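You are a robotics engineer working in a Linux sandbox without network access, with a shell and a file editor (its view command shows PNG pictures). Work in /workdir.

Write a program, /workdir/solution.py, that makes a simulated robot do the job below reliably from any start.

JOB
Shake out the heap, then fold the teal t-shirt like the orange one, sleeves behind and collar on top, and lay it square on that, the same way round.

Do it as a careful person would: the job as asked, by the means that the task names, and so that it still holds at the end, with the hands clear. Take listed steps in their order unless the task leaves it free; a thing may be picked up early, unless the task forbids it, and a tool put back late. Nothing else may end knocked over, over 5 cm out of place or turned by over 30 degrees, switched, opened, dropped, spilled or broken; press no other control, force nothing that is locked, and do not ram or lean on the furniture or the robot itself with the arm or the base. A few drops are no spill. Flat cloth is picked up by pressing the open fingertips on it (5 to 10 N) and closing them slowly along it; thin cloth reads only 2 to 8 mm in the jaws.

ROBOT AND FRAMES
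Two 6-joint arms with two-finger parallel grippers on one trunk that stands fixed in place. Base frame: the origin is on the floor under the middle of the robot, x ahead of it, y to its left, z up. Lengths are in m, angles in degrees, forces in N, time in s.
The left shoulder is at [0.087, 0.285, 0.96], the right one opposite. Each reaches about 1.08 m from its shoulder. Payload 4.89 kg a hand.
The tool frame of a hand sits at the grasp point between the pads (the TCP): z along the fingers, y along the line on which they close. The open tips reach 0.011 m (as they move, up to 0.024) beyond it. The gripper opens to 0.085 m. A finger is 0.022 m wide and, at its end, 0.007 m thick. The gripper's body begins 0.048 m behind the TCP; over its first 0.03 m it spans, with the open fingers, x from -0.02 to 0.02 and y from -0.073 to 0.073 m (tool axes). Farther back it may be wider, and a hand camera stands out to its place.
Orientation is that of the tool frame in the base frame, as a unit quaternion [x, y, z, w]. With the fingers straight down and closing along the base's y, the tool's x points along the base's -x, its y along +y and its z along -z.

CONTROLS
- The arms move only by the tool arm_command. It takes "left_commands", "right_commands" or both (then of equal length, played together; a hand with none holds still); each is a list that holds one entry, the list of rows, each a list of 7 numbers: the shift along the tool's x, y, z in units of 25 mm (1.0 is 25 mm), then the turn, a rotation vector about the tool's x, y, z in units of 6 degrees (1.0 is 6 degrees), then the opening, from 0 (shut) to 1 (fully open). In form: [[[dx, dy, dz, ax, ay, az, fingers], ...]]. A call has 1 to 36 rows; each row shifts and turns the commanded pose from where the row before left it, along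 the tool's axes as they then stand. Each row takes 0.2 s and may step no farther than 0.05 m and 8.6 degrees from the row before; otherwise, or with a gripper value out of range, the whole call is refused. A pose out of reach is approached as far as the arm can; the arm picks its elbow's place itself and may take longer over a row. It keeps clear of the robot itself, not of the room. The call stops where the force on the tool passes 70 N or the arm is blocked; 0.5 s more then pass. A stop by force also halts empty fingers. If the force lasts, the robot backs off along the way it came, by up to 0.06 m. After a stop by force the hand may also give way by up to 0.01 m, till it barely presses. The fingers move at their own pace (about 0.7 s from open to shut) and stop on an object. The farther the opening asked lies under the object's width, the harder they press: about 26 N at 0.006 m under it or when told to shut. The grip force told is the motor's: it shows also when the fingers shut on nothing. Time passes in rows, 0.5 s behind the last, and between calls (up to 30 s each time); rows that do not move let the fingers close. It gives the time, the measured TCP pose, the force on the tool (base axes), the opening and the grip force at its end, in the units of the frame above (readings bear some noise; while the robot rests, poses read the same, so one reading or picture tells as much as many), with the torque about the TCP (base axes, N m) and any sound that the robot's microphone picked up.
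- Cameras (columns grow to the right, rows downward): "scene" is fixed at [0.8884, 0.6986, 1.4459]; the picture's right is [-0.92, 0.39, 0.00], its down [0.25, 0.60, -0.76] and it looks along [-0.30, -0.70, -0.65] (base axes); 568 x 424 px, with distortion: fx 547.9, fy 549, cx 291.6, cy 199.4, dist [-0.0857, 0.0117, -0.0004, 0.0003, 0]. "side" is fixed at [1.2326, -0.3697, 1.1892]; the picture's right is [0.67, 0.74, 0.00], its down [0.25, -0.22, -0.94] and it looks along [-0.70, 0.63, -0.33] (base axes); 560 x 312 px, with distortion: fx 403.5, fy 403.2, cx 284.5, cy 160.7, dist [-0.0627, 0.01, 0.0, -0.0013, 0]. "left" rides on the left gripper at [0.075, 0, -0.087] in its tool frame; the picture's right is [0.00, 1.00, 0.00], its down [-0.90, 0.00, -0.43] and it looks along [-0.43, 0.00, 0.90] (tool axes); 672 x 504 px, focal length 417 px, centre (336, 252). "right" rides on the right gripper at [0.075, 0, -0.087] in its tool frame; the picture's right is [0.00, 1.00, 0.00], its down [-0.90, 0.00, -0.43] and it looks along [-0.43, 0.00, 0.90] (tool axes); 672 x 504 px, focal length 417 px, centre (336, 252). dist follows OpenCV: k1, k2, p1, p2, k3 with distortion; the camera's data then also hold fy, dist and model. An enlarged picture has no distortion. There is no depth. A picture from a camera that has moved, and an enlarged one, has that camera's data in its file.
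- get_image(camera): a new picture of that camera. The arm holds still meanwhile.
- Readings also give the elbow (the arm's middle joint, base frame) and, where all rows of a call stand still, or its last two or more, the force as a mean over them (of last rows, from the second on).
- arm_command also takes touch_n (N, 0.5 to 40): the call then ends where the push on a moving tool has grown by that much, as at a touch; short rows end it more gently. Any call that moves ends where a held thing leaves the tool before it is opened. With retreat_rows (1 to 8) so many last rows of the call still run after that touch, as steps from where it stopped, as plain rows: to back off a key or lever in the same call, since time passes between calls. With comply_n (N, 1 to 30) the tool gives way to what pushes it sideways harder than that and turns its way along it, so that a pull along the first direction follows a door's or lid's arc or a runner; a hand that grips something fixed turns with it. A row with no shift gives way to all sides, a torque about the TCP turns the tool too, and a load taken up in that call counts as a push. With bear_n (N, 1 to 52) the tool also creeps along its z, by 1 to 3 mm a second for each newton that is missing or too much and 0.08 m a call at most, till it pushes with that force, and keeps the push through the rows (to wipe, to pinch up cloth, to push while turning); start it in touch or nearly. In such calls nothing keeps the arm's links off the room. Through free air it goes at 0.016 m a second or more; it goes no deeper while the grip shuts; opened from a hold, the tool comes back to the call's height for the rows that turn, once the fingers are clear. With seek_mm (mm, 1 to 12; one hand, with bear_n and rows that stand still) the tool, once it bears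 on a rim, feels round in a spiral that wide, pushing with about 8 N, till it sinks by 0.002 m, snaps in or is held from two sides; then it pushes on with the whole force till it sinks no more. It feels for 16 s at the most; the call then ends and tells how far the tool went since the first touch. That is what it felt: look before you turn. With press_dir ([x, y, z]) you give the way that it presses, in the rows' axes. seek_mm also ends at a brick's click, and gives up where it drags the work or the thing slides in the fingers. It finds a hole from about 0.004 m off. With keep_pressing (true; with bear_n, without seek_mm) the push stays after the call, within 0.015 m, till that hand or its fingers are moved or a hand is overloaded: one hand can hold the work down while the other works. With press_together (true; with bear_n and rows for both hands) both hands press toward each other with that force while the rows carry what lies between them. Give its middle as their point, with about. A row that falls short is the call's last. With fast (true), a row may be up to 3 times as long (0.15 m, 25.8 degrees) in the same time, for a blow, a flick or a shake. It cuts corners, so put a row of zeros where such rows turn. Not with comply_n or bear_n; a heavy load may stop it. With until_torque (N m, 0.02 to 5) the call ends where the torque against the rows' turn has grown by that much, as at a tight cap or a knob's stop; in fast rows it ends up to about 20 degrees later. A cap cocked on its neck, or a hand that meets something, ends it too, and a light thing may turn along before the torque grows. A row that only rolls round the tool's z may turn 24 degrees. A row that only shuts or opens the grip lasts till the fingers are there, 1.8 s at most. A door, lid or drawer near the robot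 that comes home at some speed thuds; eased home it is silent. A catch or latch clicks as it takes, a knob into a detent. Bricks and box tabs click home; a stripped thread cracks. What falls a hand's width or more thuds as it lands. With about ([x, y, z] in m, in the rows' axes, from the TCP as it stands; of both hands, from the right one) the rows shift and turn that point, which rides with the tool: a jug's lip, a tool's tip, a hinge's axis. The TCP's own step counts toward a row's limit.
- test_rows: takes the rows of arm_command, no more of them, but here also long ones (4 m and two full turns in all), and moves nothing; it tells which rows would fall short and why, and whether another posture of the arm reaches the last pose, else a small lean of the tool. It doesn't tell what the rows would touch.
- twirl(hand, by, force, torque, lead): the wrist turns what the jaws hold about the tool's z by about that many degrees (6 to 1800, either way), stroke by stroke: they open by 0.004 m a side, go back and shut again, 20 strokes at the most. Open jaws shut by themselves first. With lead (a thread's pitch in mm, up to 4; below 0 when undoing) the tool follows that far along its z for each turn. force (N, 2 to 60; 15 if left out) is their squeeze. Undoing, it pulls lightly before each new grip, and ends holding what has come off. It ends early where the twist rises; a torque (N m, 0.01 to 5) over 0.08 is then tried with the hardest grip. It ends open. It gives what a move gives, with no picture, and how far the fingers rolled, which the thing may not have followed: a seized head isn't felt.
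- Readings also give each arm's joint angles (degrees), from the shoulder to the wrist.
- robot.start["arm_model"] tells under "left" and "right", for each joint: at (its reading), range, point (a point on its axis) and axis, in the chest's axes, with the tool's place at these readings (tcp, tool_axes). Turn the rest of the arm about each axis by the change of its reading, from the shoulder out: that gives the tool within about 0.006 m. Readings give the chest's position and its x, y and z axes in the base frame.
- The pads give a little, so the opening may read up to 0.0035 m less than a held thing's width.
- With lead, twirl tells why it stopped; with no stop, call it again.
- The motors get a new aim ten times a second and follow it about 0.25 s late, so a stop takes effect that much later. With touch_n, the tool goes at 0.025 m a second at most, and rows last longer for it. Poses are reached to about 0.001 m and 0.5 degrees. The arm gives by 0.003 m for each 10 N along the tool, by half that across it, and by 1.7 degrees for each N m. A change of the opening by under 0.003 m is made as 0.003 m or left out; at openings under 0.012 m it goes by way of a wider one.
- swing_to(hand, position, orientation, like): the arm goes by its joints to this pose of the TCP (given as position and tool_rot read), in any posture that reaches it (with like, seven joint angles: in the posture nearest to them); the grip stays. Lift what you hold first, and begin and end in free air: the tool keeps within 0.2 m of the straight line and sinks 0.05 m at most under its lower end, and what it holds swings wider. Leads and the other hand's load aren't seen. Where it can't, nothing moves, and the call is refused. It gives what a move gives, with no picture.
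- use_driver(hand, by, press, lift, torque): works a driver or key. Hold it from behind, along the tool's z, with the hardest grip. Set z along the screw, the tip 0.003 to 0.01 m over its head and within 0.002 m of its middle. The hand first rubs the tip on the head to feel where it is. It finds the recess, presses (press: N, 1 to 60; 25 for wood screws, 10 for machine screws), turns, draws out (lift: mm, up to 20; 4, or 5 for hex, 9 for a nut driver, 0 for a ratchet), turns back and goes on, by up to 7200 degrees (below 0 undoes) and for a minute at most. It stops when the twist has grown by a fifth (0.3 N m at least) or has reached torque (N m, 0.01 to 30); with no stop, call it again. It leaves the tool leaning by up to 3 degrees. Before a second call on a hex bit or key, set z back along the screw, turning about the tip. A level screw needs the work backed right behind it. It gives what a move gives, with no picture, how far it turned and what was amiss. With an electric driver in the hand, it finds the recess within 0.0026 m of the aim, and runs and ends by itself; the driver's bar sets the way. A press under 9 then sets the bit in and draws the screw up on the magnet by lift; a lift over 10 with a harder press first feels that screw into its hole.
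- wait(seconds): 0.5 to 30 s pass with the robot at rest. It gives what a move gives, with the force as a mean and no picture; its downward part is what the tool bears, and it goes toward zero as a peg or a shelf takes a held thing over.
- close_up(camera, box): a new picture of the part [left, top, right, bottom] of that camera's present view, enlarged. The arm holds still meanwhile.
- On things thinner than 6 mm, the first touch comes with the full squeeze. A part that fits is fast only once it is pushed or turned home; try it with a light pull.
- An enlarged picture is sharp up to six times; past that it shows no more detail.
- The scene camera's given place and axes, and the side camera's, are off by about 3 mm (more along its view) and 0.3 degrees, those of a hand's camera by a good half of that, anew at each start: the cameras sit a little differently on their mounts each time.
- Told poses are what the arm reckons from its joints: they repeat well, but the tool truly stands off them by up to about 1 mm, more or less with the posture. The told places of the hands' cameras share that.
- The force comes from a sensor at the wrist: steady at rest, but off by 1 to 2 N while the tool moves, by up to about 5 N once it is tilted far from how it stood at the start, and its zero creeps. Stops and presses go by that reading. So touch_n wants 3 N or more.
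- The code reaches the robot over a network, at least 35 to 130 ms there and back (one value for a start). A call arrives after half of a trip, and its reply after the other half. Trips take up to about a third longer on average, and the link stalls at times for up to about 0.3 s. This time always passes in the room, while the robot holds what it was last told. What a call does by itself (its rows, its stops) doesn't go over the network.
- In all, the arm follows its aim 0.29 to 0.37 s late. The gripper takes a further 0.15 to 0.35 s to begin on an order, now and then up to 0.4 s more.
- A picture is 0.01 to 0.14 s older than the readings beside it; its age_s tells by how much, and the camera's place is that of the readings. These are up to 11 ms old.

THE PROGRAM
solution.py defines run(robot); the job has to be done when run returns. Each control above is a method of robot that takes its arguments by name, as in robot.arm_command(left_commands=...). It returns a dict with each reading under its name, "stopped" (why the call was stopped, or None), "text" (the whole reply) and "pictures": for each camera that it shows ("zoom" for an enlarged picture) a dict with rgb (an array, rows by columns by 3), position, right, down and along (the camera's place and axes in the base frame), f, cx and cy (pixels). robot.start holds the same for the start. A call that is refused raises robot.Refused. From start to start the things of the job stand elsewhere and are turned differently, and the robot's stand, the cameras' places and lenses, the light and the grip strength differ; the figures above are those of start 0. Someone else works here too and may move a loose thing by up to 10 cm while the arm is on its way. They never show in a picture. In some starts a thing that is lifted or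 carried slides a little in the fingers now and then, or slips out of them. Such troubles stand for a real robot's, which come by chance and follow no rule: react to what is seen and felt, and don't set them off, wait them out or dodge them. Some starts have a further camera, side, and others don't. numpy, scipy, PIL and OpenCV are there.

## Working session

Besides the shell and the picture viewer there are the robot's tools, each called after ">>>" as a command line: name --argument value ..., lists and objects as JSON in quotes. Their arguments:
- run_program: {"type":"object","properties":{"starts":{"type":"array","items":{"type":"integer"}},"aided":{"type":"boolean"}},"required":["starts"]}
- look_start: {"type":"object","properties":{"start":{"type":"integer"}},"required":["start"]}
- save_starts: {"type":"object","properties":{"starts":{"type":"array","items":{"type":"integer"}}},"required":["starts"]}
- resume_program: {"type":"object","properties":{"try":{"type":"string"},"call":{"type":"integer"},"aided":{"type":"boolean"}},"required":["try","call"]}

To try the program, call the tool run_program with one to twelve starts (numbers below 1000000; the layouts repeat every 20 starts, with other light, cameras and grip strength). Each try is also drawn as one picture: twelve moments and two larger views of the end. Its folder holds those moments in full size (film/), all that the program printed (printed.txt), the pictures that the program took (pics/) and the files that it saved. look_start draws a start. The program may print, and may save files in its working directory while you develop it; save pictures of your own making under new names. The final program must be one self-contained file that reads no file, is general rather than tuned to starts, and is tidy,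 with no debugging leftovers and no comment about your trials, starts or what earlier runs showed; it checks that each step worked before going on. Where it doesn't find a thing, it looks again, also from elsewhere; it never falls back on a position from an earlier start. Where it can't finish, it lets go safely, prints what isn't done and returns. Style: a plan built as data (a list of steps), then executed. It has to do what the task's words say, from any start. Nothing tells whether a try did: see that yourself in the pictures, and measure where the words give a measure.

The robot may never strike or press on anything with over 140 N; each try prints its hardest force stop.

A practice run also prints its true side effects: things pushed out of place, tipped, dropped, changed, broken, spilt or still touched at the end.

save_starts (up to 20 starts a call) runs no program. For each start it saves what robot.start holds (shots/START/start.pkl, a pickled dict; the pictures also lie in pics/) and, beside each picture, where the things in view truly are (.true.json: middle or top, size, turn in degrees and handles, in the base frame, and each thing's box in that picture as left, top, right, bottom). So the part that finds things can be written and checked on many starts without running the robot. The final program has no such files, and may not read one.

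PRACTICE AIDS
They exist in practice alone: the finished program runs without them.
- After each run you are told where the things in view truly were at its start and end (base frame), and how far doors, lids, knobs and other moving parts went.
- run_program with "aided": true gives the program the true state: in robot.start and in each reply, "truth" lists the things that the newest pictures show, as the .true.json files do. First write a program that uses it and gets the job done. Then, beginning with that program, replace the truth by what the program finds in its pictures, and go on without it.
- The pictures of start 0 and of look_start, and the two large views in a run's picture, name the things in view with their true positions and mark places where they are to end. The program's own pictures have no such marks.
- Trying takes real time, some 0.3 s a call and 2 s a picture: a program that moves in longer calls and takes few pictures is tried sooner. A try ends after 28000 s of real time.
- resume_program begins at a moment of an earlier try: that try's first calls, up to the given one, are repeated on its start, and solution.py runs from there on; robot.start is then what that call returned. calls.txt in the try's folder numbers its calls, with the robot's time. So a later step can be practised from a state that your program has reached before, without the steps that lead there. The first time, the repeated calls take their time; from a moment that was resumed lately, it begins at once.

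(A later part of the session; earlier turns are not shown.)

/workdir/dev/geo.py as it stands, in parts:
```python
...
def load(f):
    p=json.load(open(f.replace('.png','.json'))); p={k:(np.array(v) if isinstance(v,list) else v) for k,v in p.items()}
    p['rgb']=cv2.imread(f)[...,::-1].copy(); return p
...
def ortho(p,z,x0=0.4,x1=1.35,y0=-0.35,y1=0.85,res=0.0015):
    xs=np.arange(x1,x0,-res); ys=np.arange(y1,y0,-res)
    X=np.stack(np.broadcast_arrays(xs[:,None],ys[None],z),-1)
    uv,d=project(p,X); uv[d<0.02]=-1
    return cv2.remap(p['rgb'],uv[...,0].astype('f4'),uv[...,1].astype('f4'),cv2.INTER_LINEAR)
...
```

>>> run_program --starts '[20,21,23,25,26,32,33,36,30,28,34,29]' --aided true

```text
start 20: the program ran to its end; ended at 213 s after 91 calls; force stops 0; side effects: none; picture: runs/023_start20/film.png
truly, at the start (base frame, m): teal t-shirt middle [0.781, 0.22, 0.775], its own corners (two of the hem, then the upper outer ends) [[0.862, 0.215, 0.742], [0.786, 0.197, 0.741], [0.764, 0.318, 0.741], [0.842, 0.147, 0.744]], the middle of its top edge [0.69, 0.273, 0.741], 17% lying open; green lead plug middle [0.633, -0.169, 0.746], turned -1.0 degrees; white lead plug middle [0.669, -0.219, 0.746], turned -1.0 degrees; red lead plug middle [0.705, -0.239, 0.746], turned -1.0 degrees; blue lead plug middle [0.777, -0.269, 0.746], turned -1.0 degrees; black lead plug middle [0.741, -0.329, 0.746], turned -1.0 degrees; folded orange t-shirt middle [0.784, 0.542, 0.775], turned -102.0 degrees; folded grey t-shirt middle [0.788, 0.545, 0.754], turned -103.0 degrees; laundry tray middle [0.788, 0.542, 0.746], turned -102.0 degrees
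truly, at the end (base frame, m): teal t-shirt middle [0.762, 0.541, 0.8], its own corners (two of the hem, then the upper outer ends) [[0.881, 0.552, 0.799], [0.864, 0.482, 0.795], [0.804, 0.584, 0.81], [0.774, 0.536, 0.792]], the middle of its top edge [0.869, 0.521, 0.807], 26% lying open; green lead plug middle [0.633, -0.169, 0.746], turned -1.0 degrees; white lead plug middle [0.669, -0.219, 0.746], turned -1.0 degrees; red lead plug middle [0.705, -0.239, 0.746], turned -1.0 degrees; black lead plug middle [0.741, -0.329, 0.746], turned -1.0 degrees; blue lead plug middle [0.777, -0.269, 0.746], turned -1.0 degrees
Done: the teal shirt lies folded on the orange one.

start 21: the program ran to its end; ended at 262 s after 109 calls; force stops 0; side effects: none; picture: runs/023_start21/film.png
truly, at the start (base frame, m): teal t-shirt middle [0.781, 0.22, 0.775], its own corners (two of the hem, then the upper outer ends) [[0.862, 0.215, 0.742], [0.786, 0.197, 0.741], [0.764, 0.318, 0.741], [0.842, 0.147, 0.744]], the middle of its top edge [0.69, 0.273, 0.741], 17% lying open; green lead plug middle [0.633, -0.169, 0.746], turned -1.0 degrees; white lead plug middle [0.669, -0.219, 0.746], turned -1.0 degrees; folded orange t-shirt middle [0.777, 0.54, 0.775], turned -96.0 degrees; red lead plug middle [0.705, -0.239, 0.746], turned -1.0 degrees; folded grey t-shirt middle [0.781, 0.544, 0.754], turned -97.0 degrees; laundry tray middle [0.781, 0.541, 0.746], turned -96.0 degrees; blue lead plug middle [0.777, -0.269, 0.746], turned -1.0 degrees; black lead plug middle [0.741, -0.329, 0.746], turned -1.0 degrees
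truly, at the end (base frame, m): teal t-shirt middle [0.763, 0.54, 0.802], its own corners (two of the hem, then the upper outer ends) [[0.889, 0.566, 0.797], [0.856, 0.475, 0.791], [0.794, 0.555, 0.796], [0.751, 0.556, 0.796]], the middle of its top edge [0.871, 0.515, 0.799], 27% lying open; green lead plug middle [0.633, -0.169, 0.746], turned -1.0 degrees; white lead plug middle [0.669, -0.219, 0.746], turned -1.0 degrees; red lead plug middle [0.705, -0.239, 0.746], turned -1.0 degrees; black lead plug middle [0.741, -0.329, 0.746], turned -1.0 degrees; blue lead plug middle [0.777, -0.269, 0.746], turned -1.0 degrees
Done: the teal shirt lies folded on the orange one.

start 23: the program ran to its end; ended at 207 s after 91 calls; force stops 0; side effects: none; picture: runs/023_start23/film.png
truly, at the start (base frame, m): teal t-shirt middle [0.781, 0.22, 0.775], its own corners (two of the hem, then the upper outer ends) [[0.862, 0.216, 0.742], [0.786, 0.197, 0.741], [0.764, 0.318, 0.741], [0.842, 0.147, 0.744]], the middle of its top edge [0.69, 0.273, 0.741], 17% lying open; green lead plug middle [0.633, -0.169, 0.746], turned -1.0 degrees; white lead plug middle [0.669, -0.219, 0.746], turned -1.0 degrees; red lead plug middle [0.705, -0.239, 0.746], turned -1.0 degrees; blue lead plug middle [0.777, -0.269, 0.746], turned -1.0 degrees; black lead plug middle [0.741, -0.329, 0.746], turned -1.0 degrees; folded orange t-shirt middle [0.781, 0.591, 0.775], turned -85.0 degrees
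truly, at the end (base frame, m): teal t-shirt middle [0.777, 0.582, 0.796], its own corners (two of the hem, then the upper outer ends) [[0.887, 0.648, 0.799], [0.899, 0.556, 0.797], [0.797, 0.635, 0.799], [0.785, 0.538, 0.796]], the middle of its top edge [0.889, 0.588, 0.801], 28% lying open; green lead plug middle [0.633, -0.169, 0.746], turned -1.0 degrees; white lead plug middle [0.669, -0.219, 0.746], turned -1.0 degrees; red lead plug middle [0.705, -0.239, 0.746], turned -1.0 degrees; black lead plug middle [0.741, -0.329, 0.746], turned -1.0 degrees; blue lead plug middle [0.777, -0.269, 0.746], turned -1.0 degrees
Done: the teal shirt lies folded on the orange one.

start 25: the program ran to its end; ended at 346 s after 138 calls; force stops 0; side effects: none; picture: runs/023_start25/film.png
truly, at the start (base frame, m): teal t-shirt middle [0.799, 0.24, 0.775], its own corners (two of the hem, then the upper outer ends) [[0.718, 0.245, 0.742], [0.794, 0.263, 0.741], [0.816, 0.142, 0.741], [0.738, 0.313, 0.744]], the middle of its top edge [0.89, 0.187, 0.741], 17% lying open; folded orange t-shirt middle [0.766, 0.626, 0.775], turned -81.0 degrees; green lead plug middle [0.633, -0.169, 0.746], turned -1.0 degrees; folded grey t-shirt middle [0.769, 0.63, 0.754], turned -83.0 degrees; laundry tray middle [0.77, 0.627, 0.746], turned -82.0 degrees; white lead plug middle [0.669, -0.219, 0.746], turned -1.0 degrees; red lead plug middle [0.705, -0.239, 0.746], turned -1.0 degrees; blue lead plug middle [0.777, -0.269, 0.746], turned -1.0 degrees; black lead plug middle [0.741, -0.329, 0.746], turned -1.0 degrees
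truly, at the end (base frame, m): teal t-shirt middle [0.723, 0.232, 0.753], its own corners (two of the hem, then the upper outer ends) [[0.789, 0.336, 0.751], [0.657, 0.335, 0.771], [0.762, 0.274, 0.75], [0.72, 0.276, 0.757]], the middle of its top edge [0.723, 0.361, 0.742], 29% lying open; folded orange t-shirt middle [0.766, 0.626, 0.775], turned -81.0 degrees; folded grey t-shirt middle [0.769, 0.63, 0.754], turned -83.0 degrees; laundry tray middle [0.77, 0.627, 0.746], turned -82.0 degrees
Could not shake the shirt out: a hand did not get where it was sent
Could not open the heap: stopped in row 10 (left hand): the held thing left the tool; the commanded pose is now the measured one

start 26: the program ran to its end; ended at 260 s after 109 calls; force stops 0; side effects: none; picture: runs/023_start26/film.png
truly, at the start (base frame, m): teal t-shirt middle [0.781, 0.22, 0.775], its own corners (two of the hem, then the upper outer ends) [[0.862, 0.215, 0.742], [0.786, 0.197, 0.741], [0.764, 0.318, 0.741], [0.842, 0.147, 0.744]], the middle of its top edge [0.69, 0.273, 0.741], 17% lying open; green lead plug middle [0.633, -0.169, 0.746], turned -1.0 degrees; white lead plug middle [0.669, -0.219, 0.746], turned -1.0 degrees; red lead plug middle [0.705, -0.239, 0.746], turned -1.0 degrees; blue lead plug middle [0.777, -0.269, 0.746], turned -1.0 degrees; black lead plug middle [0.741, -0.329, 0.746], turned -1.0 degrees; folded orange t-shirt middle [0.79, 0.581, 0.775], turned -73.0 degrees; folded grey t-shirt middle [0.792, 0.586, 0.754], turned -75.0 degrees
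truly, at the end (base frame, m): teal t-shirt middle [0.774, 0.579, 0.799], its own corners (two of the hem, then the upper outer ends) [[0.878, 0.66, 0.798], [0.872, 0.546, 0.792], [0.786, 0.64, 0.809], [0.777, 0.549, 0.795]], the middle of its top edge [0.886, 0.6, 0.794], 27% lying open; green lead plug middle [0.633, -0.169, 0.746], turned -1.0 degrees; white lead plug middle [0.669, -0.219, 0.746], turned -1.0 degrees; red lead plug middle [0.705, -0.239, 0.746], turned -1.0 degrees; black lead plug middle [0.741, -0.329, 0.746], turned -1.0 degrees; blue lead plug middle [0.777, -0.269, 0.746], turned -1.0 degrees
Done: the teal shirt lies folded on the orange one.

start 32: the program ran to its end; ended at 285 s after 117 calls; force stops 0; side effects: none; picture: runs/023_start32/film.png
truly, at the start (base frame, m): teal t-shirt middle [0.781, 0.22, 0.775], its own corners (two of the hem, then the upper outer ends) [[0.862, 0.215, 0.742], [0.786, 0.197, 0.741], [0.764, 0.318, 0.741], [0.842, 0.147, 0.744]], the middle of its top edge [0.69, 0.273, 0.741], 17% lying open; green lead plug middle [0.633, -0.169, 0.746], turned -1.0 degrees; white lead plug middle [0.669, -0.219, 0.746], turned -1.0 degrees; red lead plug middle [0.705, -0.239, 0.746], turned -1.0 degrees; blue lead plug middle [0.777, -0.269, 0.746], turned -1.0 degrees; black lead plug middle [0.741, -0.329, 0.746], turned -1.0 degrees
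truly, at the end (base frame, m): teal t-shirt middle [0.767, 0.6, 0.799], its own corners (two of the hem, then the upper outer ends) [[0.889, 0.599, 0.796], [0.849, 0.506, 0.792], [0.818, 0.621, 0.799], [0.79, 0.577, 0.79]], the middle of its top edge [0.872, 0.552, 0.792], 27% lying open; green lead plug middle [0.633, -0.169, 0.746], turned -1.0 degrees; white lead plug middle [0.669, -0.219, 0.746], turned -1.0 degrees; red lead plug middle [0.705, -0.239, 0.746], turned -1.0 degrees; black lead plug middle [0.741, -0.329, 0.746], turned -1.0 degrees; blue lead plug middle [0.777, -0.269, 0.746], turned -1.0 degrees
Done: the teal shirt lies folded on the orange one.

start 33: the program ran to its end; ended at 345 s after 181 calls; force stops 0; side effects: te tee is still touched; picture: runs/023_start33/film.png
truly, at the start (base frame, m): teal t-shirt middle [0.799, 0.24, 0.775], its own corners (two of the hem, then the upper outer ends) [[0.718, 0.245, 0.742], [0.794, 0.263, 0.741], [0.816, 0.142, 0.741], [0.738, 0.313, 0.744]], the middle of its top edge [0.89, 0.187, 0.741], 17% lying open; green lead plug middle [0.633, -0.169, 0.746], turned -1.0 degrees; white lead plug middle [0.669, -0.219, 0.746], turned -1.0 degrees; red lead plug middle [0.705, -0.239, 0.746], turned -1.0 degrees; folded orange t-shirt middle [0.758, 0.591, 0.775], turned -83.0 degrees; folded grey t-shirt middle [0.761, 0.595, 0.754], turned -85.0 degrees; laundry tray middle [0.762, 0.593, 0.746], turned -84.0 degrees; blue lead plug middle [0.777, -0.269, 0.746], turned -1.0 degrees; black lead plug middle [0.741, -0.329, 0.746], turned -1.0 degrees
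truly, at the end (base frame, m): teal t-shirt middle [0.716, 0.175, 0.742], its own corners (two of the hem, then the upper outer ends) [[0.986, 0.321, 0.744], [0.932, -0.021, 0.752], [0.576, -0.048, 0.741], [0.632, 0.345, 0.741]], the middle of its top edge [0.57, 0.195, 0.669], 79% lying open; green lead plug middle [0.633, -0.169, 0.746], turned -1.0 degrees; white lead plug middle [0.669, -0.219, 0.746], turned -1.0 degrees; red lead plug middle [0.705, -0.239, 0.746], turned -1.0 degrees; folded orange t-shirt middle [0.758, 0.591, 0.775], turned -83.0 degrees; laundry tray middle [0.762, 0.593, 0.746], turned -84.0 degrees
Could not shake the shirt out: no sleeve lies free
Could not shake the shirt out: no sleeve lies free
Could not shake the shirt out: no sleeve lies free
Could not shake the shirt out: no sleeve lies free
Could not shake the shirt out: no sleeve lies free
Could not shake the shirt out: no sleeve lies free
Could not shake the shirt out: no sleeve lies free
Could not spread it flat: no sleeve lies free

start 36: the program ran to its end; ended at 207 s after 91 calls; force stops 0; side effects: none; picture: runs/023_start36/film.png
truly, at the start (base frame, m): teal t-shirt middle [0.781, 0.22, 0.775], its own corners (two of the hem, then the upper outer ends) [[0.862, 0.215, 0.742], [0.786, 0.197, 0.741], [0.764, 0.318, 0.741], [0.842, 0.147, 0.744]], the middle of its top edge [0.69, 0.273, 0.741], 17% lying open; green lead plug middle [0.633, -0.169, 0.746], turned -1.0 degrees; white lead plug middle [0.669, -0.219, 0.746], turned -1.0 degrees; red lead plug middle [0.705, -0.239, 0.746], turned -1.0 degrees; blue lead plug middle [0.777, -0.269, 0.746], turned -1.0 degrees; black lead plug middle [0.741, -0.329, 0.746], turned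 -1.0 degrees
truly, at the end (base frame, m): teal t-shirt middle [0.772, 0.618, 0.797], its own corners (two of the hem, then the upper outer ends) [[0.873, 0.703, 0.802], [0.901, 0.593, 0.802], [0.784, 0.665, 0.795], [0.778, 0.589, 0.792]], the middle of its top edge [0.882, 0.642, 0.794], 29% lying open; green lead plug middle [0.633, -0.169, 0.746], turned -1.0 degrees; white lead plug middle [0.669, -0.219, 0.746], turned -1.0 degrees; red lead plug middle [0.705, -0.239, 0.746], turned -1.0 degrees; black lead plug middle [0.741, -0.329, 0.746], turned -1.0 degrees; blue lead plug middle [0.777, -0.269, 0.746], turned -1.0 degrees
Done: the teal shirt lies folded on the orange one.

start 30: the program ran to its end; ended at 347 s after 130 calls; force stops 0; side effects: te tee is still touched; picture: runs/023_start30/film.png
truly, at the start (base frame, m): teal t-shirt middle [0.781, 0.22, 0.775], its own corners (two of the hem, then the upper outer ends) [[0.862, 0.215, 0.742], [0.786, 0.197, 0.741], [0.764, 0.318, 0.741], [0.842, 0.147, 0.744]], the middle of its top edge [0.69, 0.273, 0.741], 17% lying open; green lead plug middle [0.633, -0.169, 0.746], turned -1.0 degrees; white lead plug middle [0.669, -0.219, 0.746], turned -1.0 degrees; red lead plug middle [0.705, -0.239, 0.746], turned -1.0 degrees; blue lead plug middle [0.777, -0.269, 0.746], turned -1.0 degrees; black lead plug middle [0.741, -0.329, 0.746], turned -1.0 degrees; folded orange t-shirt middle [0.808, 0.568, 0.775], turned -99.0 degrees; folded grey t-shirt middle [0.812, 0.571, 0.754], turned -101.0 degrees; laundry tray middle [0.812, 0.568, 0.746], turned -100.0 degrees
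truly, at the end (base frame, m): teal t-shirt middle [0.853, 0.159, 1.051], its own corners (two of the hem, then the upper outer ends) [[0.881, -0.104, 1.181], [0.824, -0.082, 0.878], [0.824, 0.249, 0.795], [0.89, 0.305, 1.2]], the middle of its top edge [0.821, 0.358, 1.049], 17% lying open
Could not turn its open end to the edge: stopped in row 4 (right hand): the held thing left the tool; the commanded pose is now the measured one
Could not shake the shirt out: no sleeve lies free

start 28: the program ran to its end; ended at 348 s after 136 calls; force stops 0; side effects: te tee is still touched; picture: runs/023_start28/film.png
truly, at the start (base frame, m): teal t-shirt middle [0.781, 0.22, 0.775], its own corners (two of the hem, then the upper outer ends) [[0.862, 0.215, 0.742], [0.786, 0.197, 0.741], [0.764, 0.318, 0.741], [0.842, 0.147, 0.744]], the middle of its top edge [0.69, 0.273, 0.741], 17% lying open; green lead plug middle [0.633, -0.169, 0.746], turned -1.0 degrees; white lead plug middle [0.669, -0.219, 0.746], turned -1.0 degrees; red lead plug middle [0.705, -0.239, 0.746], turned -1.0 degrees; blue lead plug middle [0.777, -0.269, 0.746], turned -1.0 degrees; black lead plug middle [0.741, -0.329, 0.746], turned -1.0 degrees; folded orange t-shirt middle [0.805, 0.593, 0.775], turned -82.0 degrees; folded grey t-shirt middle [0.808, 0.597, 0.754], turned -83.0 degrees; laundry tray middle [0.809, 0.594, 0.746], turned -83.0 degrees
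truly, at the end (base frame, m): teal t-shirt middle [0.743, 0.149, 0.745], its own corners (two of the hem, then the upper outer ends) [[0.865, -0.107, 0.742], [0.689, -0.093, 0.75], [0.761, 0.286, 0.753], [0.962, 0.253, 0.745]], the middle of its top edge [0.719, 0.365, 0.744], 76% lying open; blue lead plug middle [0.777, -0.269, 0.746], turned -1.0 degrees; red lead plug middle [0.705, -0.239, 0.746], turned -1.0 degrees; white lead plug middle [0.669, -0.219, 0.746], turned -1.0 degrees; green lead plug middle [0.633, -0.169, 0.746], turned -1.0 degrees; black lead plug middle [0.741, -0.329, 0.746], turned -1.0 degrees; folded orange t-shirt middle [0.805, 0.593, 0.775], turned -82.0 degrees; laundry tray middle [0.809, 0.594, 0.746], turned -83.0 degrees; folded grey t-shirt middle [0.808, 0.597, 0.754], turned -83.0 degrees; wiring chart middle [1.016, -0.5, 0.873], turned -90.0 degrees
Could not fold the other side behind: no sleeve lies free

start 34: the program ran to its end; ended at 234 s after 98 calls; force stops 0; side effects: none; picture: runs/023_start34/film.png
truly, at the start (base frame, m): teal t-shirt middle [0.799, 0.24, 0.775], its own corners (two of the hem, then the upper outer ends) [[0.718, 0.245, 0.742], [0.794, 0.263, 0.741], [0.816, 0.142, 0.741], [0.738, 0.313, 0.744]], the middle of its top edge [0.89, 0.187, 0.741], 17% lying open; green lead plug middle [0.633, -0.169, 0.746], turned -1.0 degrees; white lead plug middle [0.669, -0.219, 0.746], turned -1.0 degrees; red lead plug middle [0.705, -0.239, 0.746], turned -1.0 degrees; blue lead plug middle [0.777, -0.269, 0.746], turned -1.0 degrees; black lead plug middle [0.741, -0.329, 0.746], turned -1.0 degrees
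truly, at the end (base frame, m): teal t-shirt middle [0.757, 0.602, 0.801], its own corners (two of the hem, then the upper outer ends) [[0.847, 0.633, 0.794], [0.868, 0.607, 0.797], [0.777, 0.657, 0.811], [0.774, 0.607, 0.79]], the middle of its top edge [0.873, 0.617, 0.795], 25% lying open; green lead plug middle [0.633, -0.169, 0.746], turned -1.0 degrees; white lead plug middle [0.669, -0.219, 0.746], turned -1.0 degrees; red lead plug middle [0.705, -0.239, 0.746], turned -1.0 degrees; black lead plug middle [0.741, -0.329, 0.746], turned -1.0 degrees; blue lead plug middle [0.777, -0.269, 0.746], turned -1.0 degrees
Could not see that it lies neat and square: it does not lie square on the pile
Not done: see that it lies neat and square

start 29: the program ran to its end; ended at 347 s after 169 calls; force stops 0; side effects: none; picture: runs/023_start29/film.png
truly, at the start (base frame, m): teal t-shirt middle [0.799, 0.24, 0.775], its own corners (two of the hem, then the upper outer ends) [[0.718, 0.245, 0.742], [0.794, 0.263, 0.741], [0.816, 0.142, 0.741], [0.738, 0.313, 0.744]], the middle of its top edge [0.89, 0.187, 0.741], 17% lying open; green lead plug middle [0.633, -0.169, 0.746], turned -1.0 degrees; white lead plug middle [0.669, -0.219, 0.746], turned -1.0 degrees; red lead plug middle [0.705, -0.239, 0.746], turned -1.0 degrees; blue lead plug middle [0.777, -0.269, 0.746], turned -1.0 degrees; black lead plug middle [0.741, -0.329, 0.746], turned -1.0 degrees
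truly, at the end (base frame, m): teal t-shirt middle [0.848, 0.189, 0.756], its own corners (two of the hem, then the upper outer ends) [[0.652, 0.101, 0.75], [0.91, -0.103, 0.751], [0.696, 0.198, 0.745], [0.869, 0.38, 0.754]], the middle of its top edge [0.915, 0.356, 0.795], 44% lying open; blue lead plug middle [0.777, -0.269, 0.746], turned -1.0 degrees; red lead plug middle [0.705, -0.239, 0.746], turned -1.0 degrees; white lead plug middle [0.669, -0.219, 0.746], turned -1.0 degrees; green lead plug middle [0.633, -0.169, 0.746], turned -1.0 degrees; wiring chart middle [1.016, -0.5, 0.873], turned -90.0 degrees
Could not shake the shirt out: no sleeve lies free
Could not shake the shirt out: no sleeve lies free
Could not shake the shirt out: no sleeve lies free
Could not shake the shirt out: no sleeve lies free
Could not shake the shirt out: no sleeve lies free
Could not shake the shirt out: no sleeve lies free
Could not spread it flat: no sleeve lies free
Could not shake the shirt out: no sleeve lies free
```

```bash
cd /workdir; ls runs | tail -30 | paste -sd' '; for s in 20 21 23 26 32 36 34 25 30 28; do echo "== $s $(head -1 runs/023_start$s/log.txt | sed "s/[{}':,]//g") grips $(grep -E 'take_overhang \|' runs/023_start$s/log.txt | sed -n 2p | grep -oE 'o[0-9.]+ ' | paste -sd' ')"; grep -E '^    (box|result|hang)' runs/023_start$s/log.txt | sed 's/^ *//' | uniq | paste -sd'|'; done; python3 mine/r.py 023 see_folded:1,see_folded:-1,check_result:0 2 20 21 23 26 32 36 34
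```

```text
014_start7 014_start8 014_start9 015_start9 016_start9 017_start9 018_start10 018_start11 018_start14 018_start15 018_start17 018_start18 018_start19 018_start2 018_start4 018_start7 018_start8 018_start9 023_start20 023_start21 023_start23 023_start25 023_start26 023_start28 023_start29 023_start30 023_start32 023_start33 023_start34 023_start36
== 20 7 hem 0.06 overhang 0.066 under 0.056 deep 0.01 end -0.008 low 0.022 gap 0.03 brush 0.065 grips o6.4  o6.4 
box [0.718, 0.13, 93.5, 0.478, 0.203, 0.974]|box [0.71, 0.237, 95.5, 0.246, 0.204, 0.948]|box [0.65, -0.014, 178.5, 0.218, 0.211, 0.922]|box [0.65, -0.015, 177.5, 0.22, 0.21, 0.921]|hang 0.17 0.078|result [-0.005, 0.001, 0.0, 0.226, 0.208, 0.955, 977.0, 0.113] [[0.117, 0.102], [0.107, 0.104]]
== 21 8 hem 0.052 overhang 0.066 under 0.056 deep 0.004 end -0.002 low 0.022 gap 0.03 brush 0.06 grips o5.2  o4.8 
box [0.724, 0.135, 87.0, 0.466, 0.23, 0.908]|box [0.728, 0.242, 87.5, 0.236, 0.233, 0.926]|box [0.649, -0.019, 180.0, 0.208, 0.232, 0.919]|box [0.649, -0.021, 178.5, 0.209, 0.232, 0.912]|hang 0.169 0.088|result [0.004, -0.001, -2.5, 0.22, 0.232, 0.933, 800.0, 0.116] [[0.102, 0.118], [0.116, 0.113]]
== 23 6 hem 0.06 overhang 0.072 under 0.06 deep 0.004 end -0.002 low 0.022 gap 0.04 brush 0.065 grips o7.7  o6.7 
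box [0.724, 0.135, 92.5, 0.48, 0.212, 0.96]|box [0.719, 0.24, 92.5, 0.247, 0.22, 0.936]|box [0.649, -0.013, 180.0, 0.212, 0.22, 0.929]|box [0.648, -0.013, 179.0, 0.213, 0.218, 0.928]|hang 0.17 0.082|result [0.01, -0.002, 1.5, 0.234, 0.219, 0.975, 1046.0, 0.114] [[0.107, 0.11], [0.128, 0.108]]
== 26 0 hem 0.056 overhang 0.06 under 0.052 deep 0.01 end -0.008 low 0.022 gap 0.03 brush 0.06 grips o6.4  o4.4 
box [0.712, 0.134, 92.0, 0.474, 0.202, 0.961]|box [0.705, 0.243, 91.5, 0.238, 0.205, 0.948]|box [0.65, -0.011, 176.0, 0.221, 0.203, 0.928]|box [0.653, -0.013, 176.0, 0.222, 0.203, 0.926]|hang 0.173 0.076|result [0.004, 0.002, -0.5, 0.232, 0.208, 0.946, 953.0, 0.121] [[0.111, 0.101], [0.119, 0.105]]
== 32 15 hem 0.06 overhang 0.066 under 0.056 deep 0.01 end -0.008 low 0.022 gap 0.03 brush 0.065 grips o6.7  o6.1 
box [0.72, 0.122, 92.5, 0.472, 0.215, 0.948]|box [0.716, 0.232, 93.5, 0.241, 0.218, 0.943]|box [0.653, -0.014, 180.0, 0.221, 0.215, 0.917]|box [0.653, -0.015, 180.0, 0.22, 0.216, 0.915]|hang 0.173 0.081|result [-0.002, 0.002, -4.0, 0.23, 0.219, 0.956, 1002.0, 0.109] [[0.114, 0.112], [0.115, 0.112]]
== 36 10 hem 0.052 overhang 0.06 under 0.052 deep 0.01 end -0.008 low 0.022 gap 0.03 brush 0.06 grips o7.3  o5.9 
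box [0.726, 0.139, 90.0, 0.476, 0.214, 0.973]|box [0.727, 0.248, 92.0, 0.244, 0.22, 0.941]|box [0.656, -0.023, 180.0, 0.218, 0.22, 0.944]|box [0.656, -0.023, 180.0, 0.218, 0.221, 0.941]|hang 0.175 0.081|result [-0.003, 0.004, -5.0, 0.232, 0.223, 0.978, 932.0, 0.115] [[0.119, 0.112], [0.116, 0.119]]
== 34 0 hem 0.056 overhang 0.06 under 0.052 deep 0.01 end -0.008 low 0.022 gap 0.03 brush 0.06 grips o5.2  o5.2 
box [0.71, 0.132, 90.0, 0.474, 0.202, 0.946]|box [0.707, 0.24, 92.0, 0.242, 0.206, 0.94]|box [0.653, -0.012, 179.0, 0.218, 0.208, 0.914]|box [0.652, -0.013, 178.0, 0.218, 0.209, 0.913]|hang 0.171 0.077|result [-0.011, 0.004, -5.5, 0.221, 0.208, 0.962, 949.0, 0.109] [[0.125, 0.104], [0.097, 0.11]]
== 25 18 hem 0.06 overhang 0.066 under 0.056 deep 0.01 end -0.008 low 0.022 gap 0.03 brush 0.065 grips 
box [0.723, 0.135, 91.5, 0.478, 0.221, 0.95]
== 30 8 hem 0.052 overhang 0.066 under 0.056 deep 0.004 end -0.002 low 0.022 gap 0.03 brush 0.06 grips 
box [0.712, 0.129, 93.0, 0.475, 0.207, 0.957]|box [0.704, 0.238, 94.0, 0.241, 0.209, 0.954]
== 28 6 hem 0.06 overhang 0.072 under 0.06 deep 0.004 end -0.002 low 0.022 gap 0.04 brush 0.065 grips 
```

View /workdir/mine/m.png

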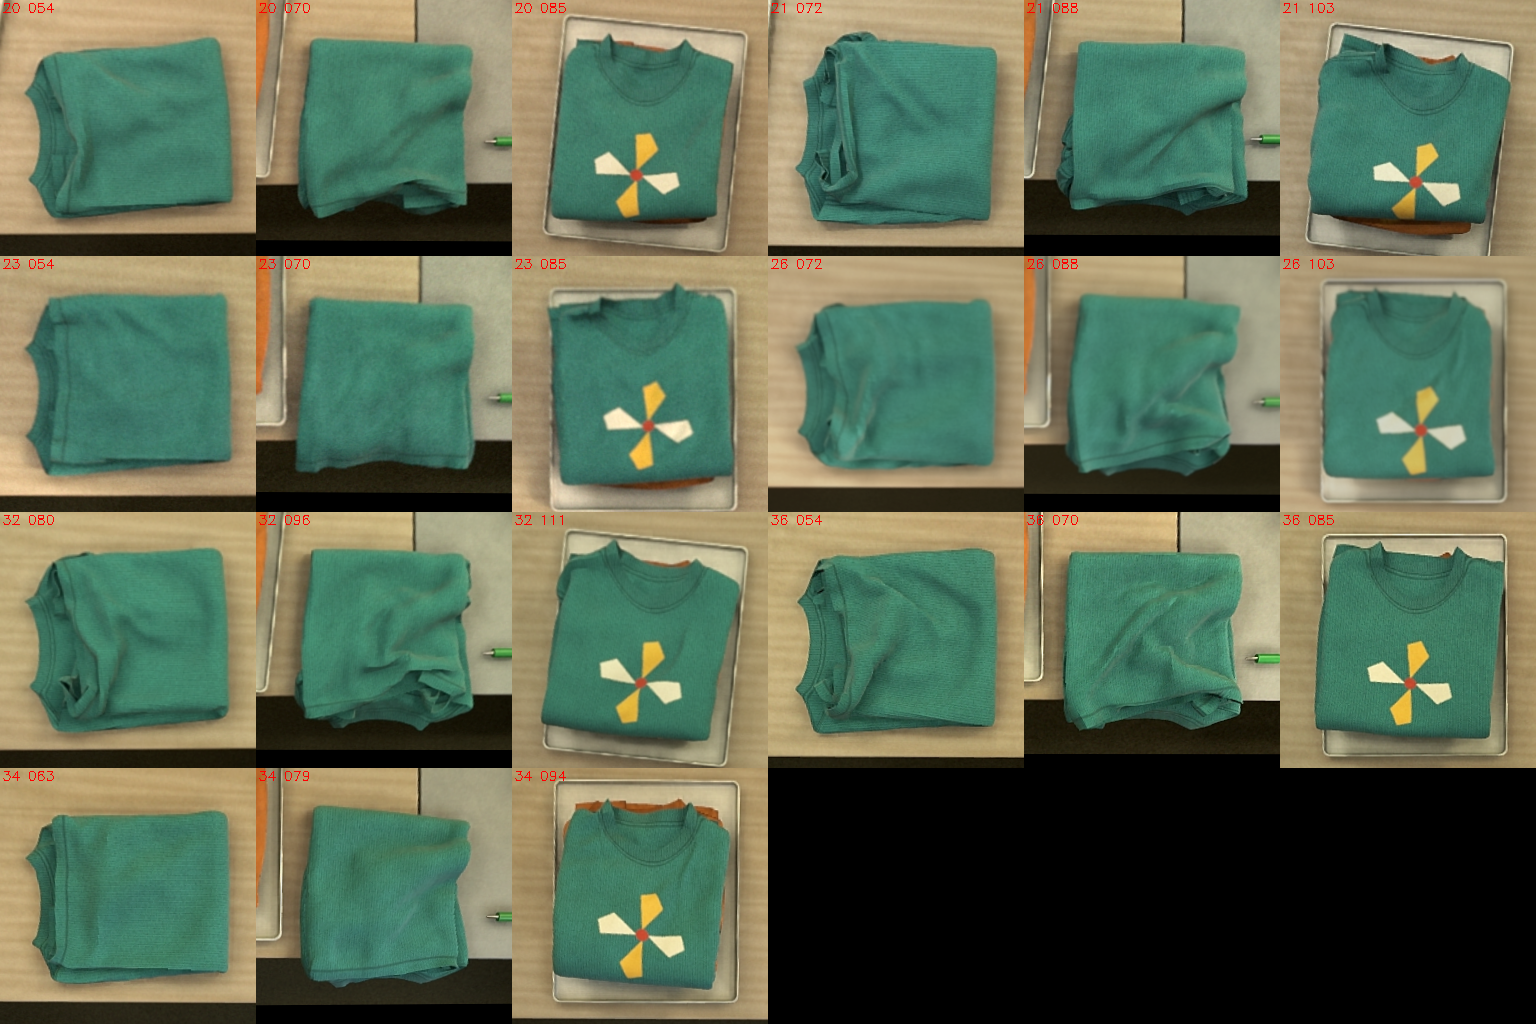

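```bash
cd /workdir && for s in 33 29; do echo "== $s"; grep -E "length|TROUBLE|fit|pick_up.pinch|open_heap.pick_up" runs/023_start$s/log.txt | sed -E 's/ F[-0-9,]+//g; s/^ *//; s/TROUBLE Trouble//; s/open_heap.pick_up/hp/' | cut -c1-75 | grep -v "hp.*o8[45].*o8[45]" | paste -sd'|' | sed 's/free.)|/\n/g'; done; cat > mine/o3.py <<'E'
"""grid of ortho crops.  usage: RUN pattern cols start[:i,j]..."""
import sys,glob,re; sys.path.insert(0,'dev'); import geo,cv2,numpy as np
run,pat,cols=sys.argv[1],sys.argv[2],int(sys.argv[3]); ims=[]; W=1600//cols; res=.74/W
for s in sys.argv[4:]:
    s,*sel=s.split(':')
    fs=[f for f in sorted(glob.glob(f'runs/{run}_start{s}/c*look_left.png')) if re.search(pat,f)]
    if sel: fs=[fs[int(i)] for i in sel[0].split(',') if -len(fs)<=int(i)<len(fs)]
    for f in fs:
        im=geo.ortho(geo.load(f),.745,.52,1.04,-.22,.52,res)[...,::-1]; im=cv2.resize(im,(W,int(W*.52/.74))).astype('f4')
        im=np.clip(im*150/np.median(im[...,1]),0,255).astype('u1') if 0 else im.astype('u1')
        cv2.putText(im,s+' '+f.split('/')[-1][1:4],(2,12),0,.45,(0,0,255),1); ims.append(im)
while len(ims)%cols: ims.append(ims[0]*0)
cv2.imwrite('mine/m.png',np.vstack([np.hstack(ims[i:i+cols]) for i in range(0,len(ims),cols)]))
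E
python3 mine/o3.py 023 see_sleeve 5 33 29
```

```text
== 33
6 8.6/64 hp | L 604,320,1159 o85.3 | R 790,234,855 o3.9 |length 0.261|length 0.48|fit None none area 0.096 print 0|('no sleeve lies 
31 52.7/749 pick_up.pinch | L 689,23,767 o4.7 | R 660,-103,1161 o85.3 |length 0.328|length 0.47|fit None none area 0.094 print 768|('no sleeve lies 
56 102.0/1367 pick_up.pinch | L 664,162,766 o3.9 | R 660,-102,1161 o85.3 |length 0.462|fit None none area 0.053 print 0|('no sleeve lies 
73 135.3/1711 pick_up.pinch | L 753,91,770 o2.3 | R 660,-100,1160 o85.3 |length 0.464|fit None none area 0.084 print 502|('no sleeve lies 
90 168.8/2033 pick_up.pinch | L 685,139,766 o3.6 | R 659,-102,1160 o85.3 |length 0.467|fit None none area 0.073 print 0|('no sleeve lies 
107 203.7/2403 pick_up.pinch | L 727,9,767 o3.6 | R 659,-101,1161 o85.3 |length 0.415|length 0.484|fit None none area 0.097 print 0|('no sleeve lies 
132 247.4/2853 pick_up.pinch | L 672,248,767 o3.6 | R 661,-102,1160 o85.3 |length 0.455|fit None none area 0.069 print 0|('no sleeve lies 
156 289.1/3136 pick_up.pinch | L 743,102,768 o3.9 | R 660,-101,1160 o85.3 |length 0.454|fit ([0.658, 0.29], -24, -1) 11.1 area 0.11 print 0|fit None none area 0.147 print 0|('no sleeve lies 
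181 345.2/3544 pick_up.pinch | L 626,165,767 o4.7 | R 660,-101,1161 o85.3 |TROUBLE TimeUp()
== 29
6 11.0/76 hp | L 604,321,1160 o85.3 | R 790,240,854 o3.6 |length 0.267|length 0.488|fit None none area 0.053 print 4|('no sleeve lies 
31 58.5/729 pick_up.pinch | L 745,89,766 o3.6 | R 660,-102,1160 o85.3 |length 0.479|fit None none area 0.112 print 0|('no sleeve lies 
48 93.6/1127 pick_up.pinch | L 655,233,766 o4.0 | R 660,-103,1161 o85.3 |length 0.409|length 0.476|fit None none area 0.077 print 0|('no sleeve lies 
73 144.5/1695 pick_up.pinch | L 719,223,766 o6.8 | R 660,-101,1159 o85.3 |length 0.46|fit None none area 0.065 print 0|('no sleeve lies 
90 180.0/2075 pick_up.pinch | L 751,104,766 o3.6 | R 659,-103,1161 o85.3 |length 0.457|fit None none area 0.098 print 0|('no sleeve lies 
107 212.0/2389 pick_up.pinch | L 655,216,766 o3.2 | R 660,-103,1161 o85.0 |length 0.46|fit None none area 0.124 print 0|('no sleeve lies 
124 249.4/2715 pick_up.pinch | L 621,294,766 o3.6 | R 657,-103,1161 o85.3 |length 0.454|fit ([0.662, 0.285], -25, -1) 11.1 area 0.108 print 0|fit None none area 0.149 print 0|('no sleeve lies 
149 311.8/3222 pick_up.pinch | L 628,166,766 o3.6 | R 658,-101,1161 o85.0 |length 0.316|length 0.506|fit None none area 0.079 print 0|('no sleeve lies 
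TROUBLE TimeUp()
```

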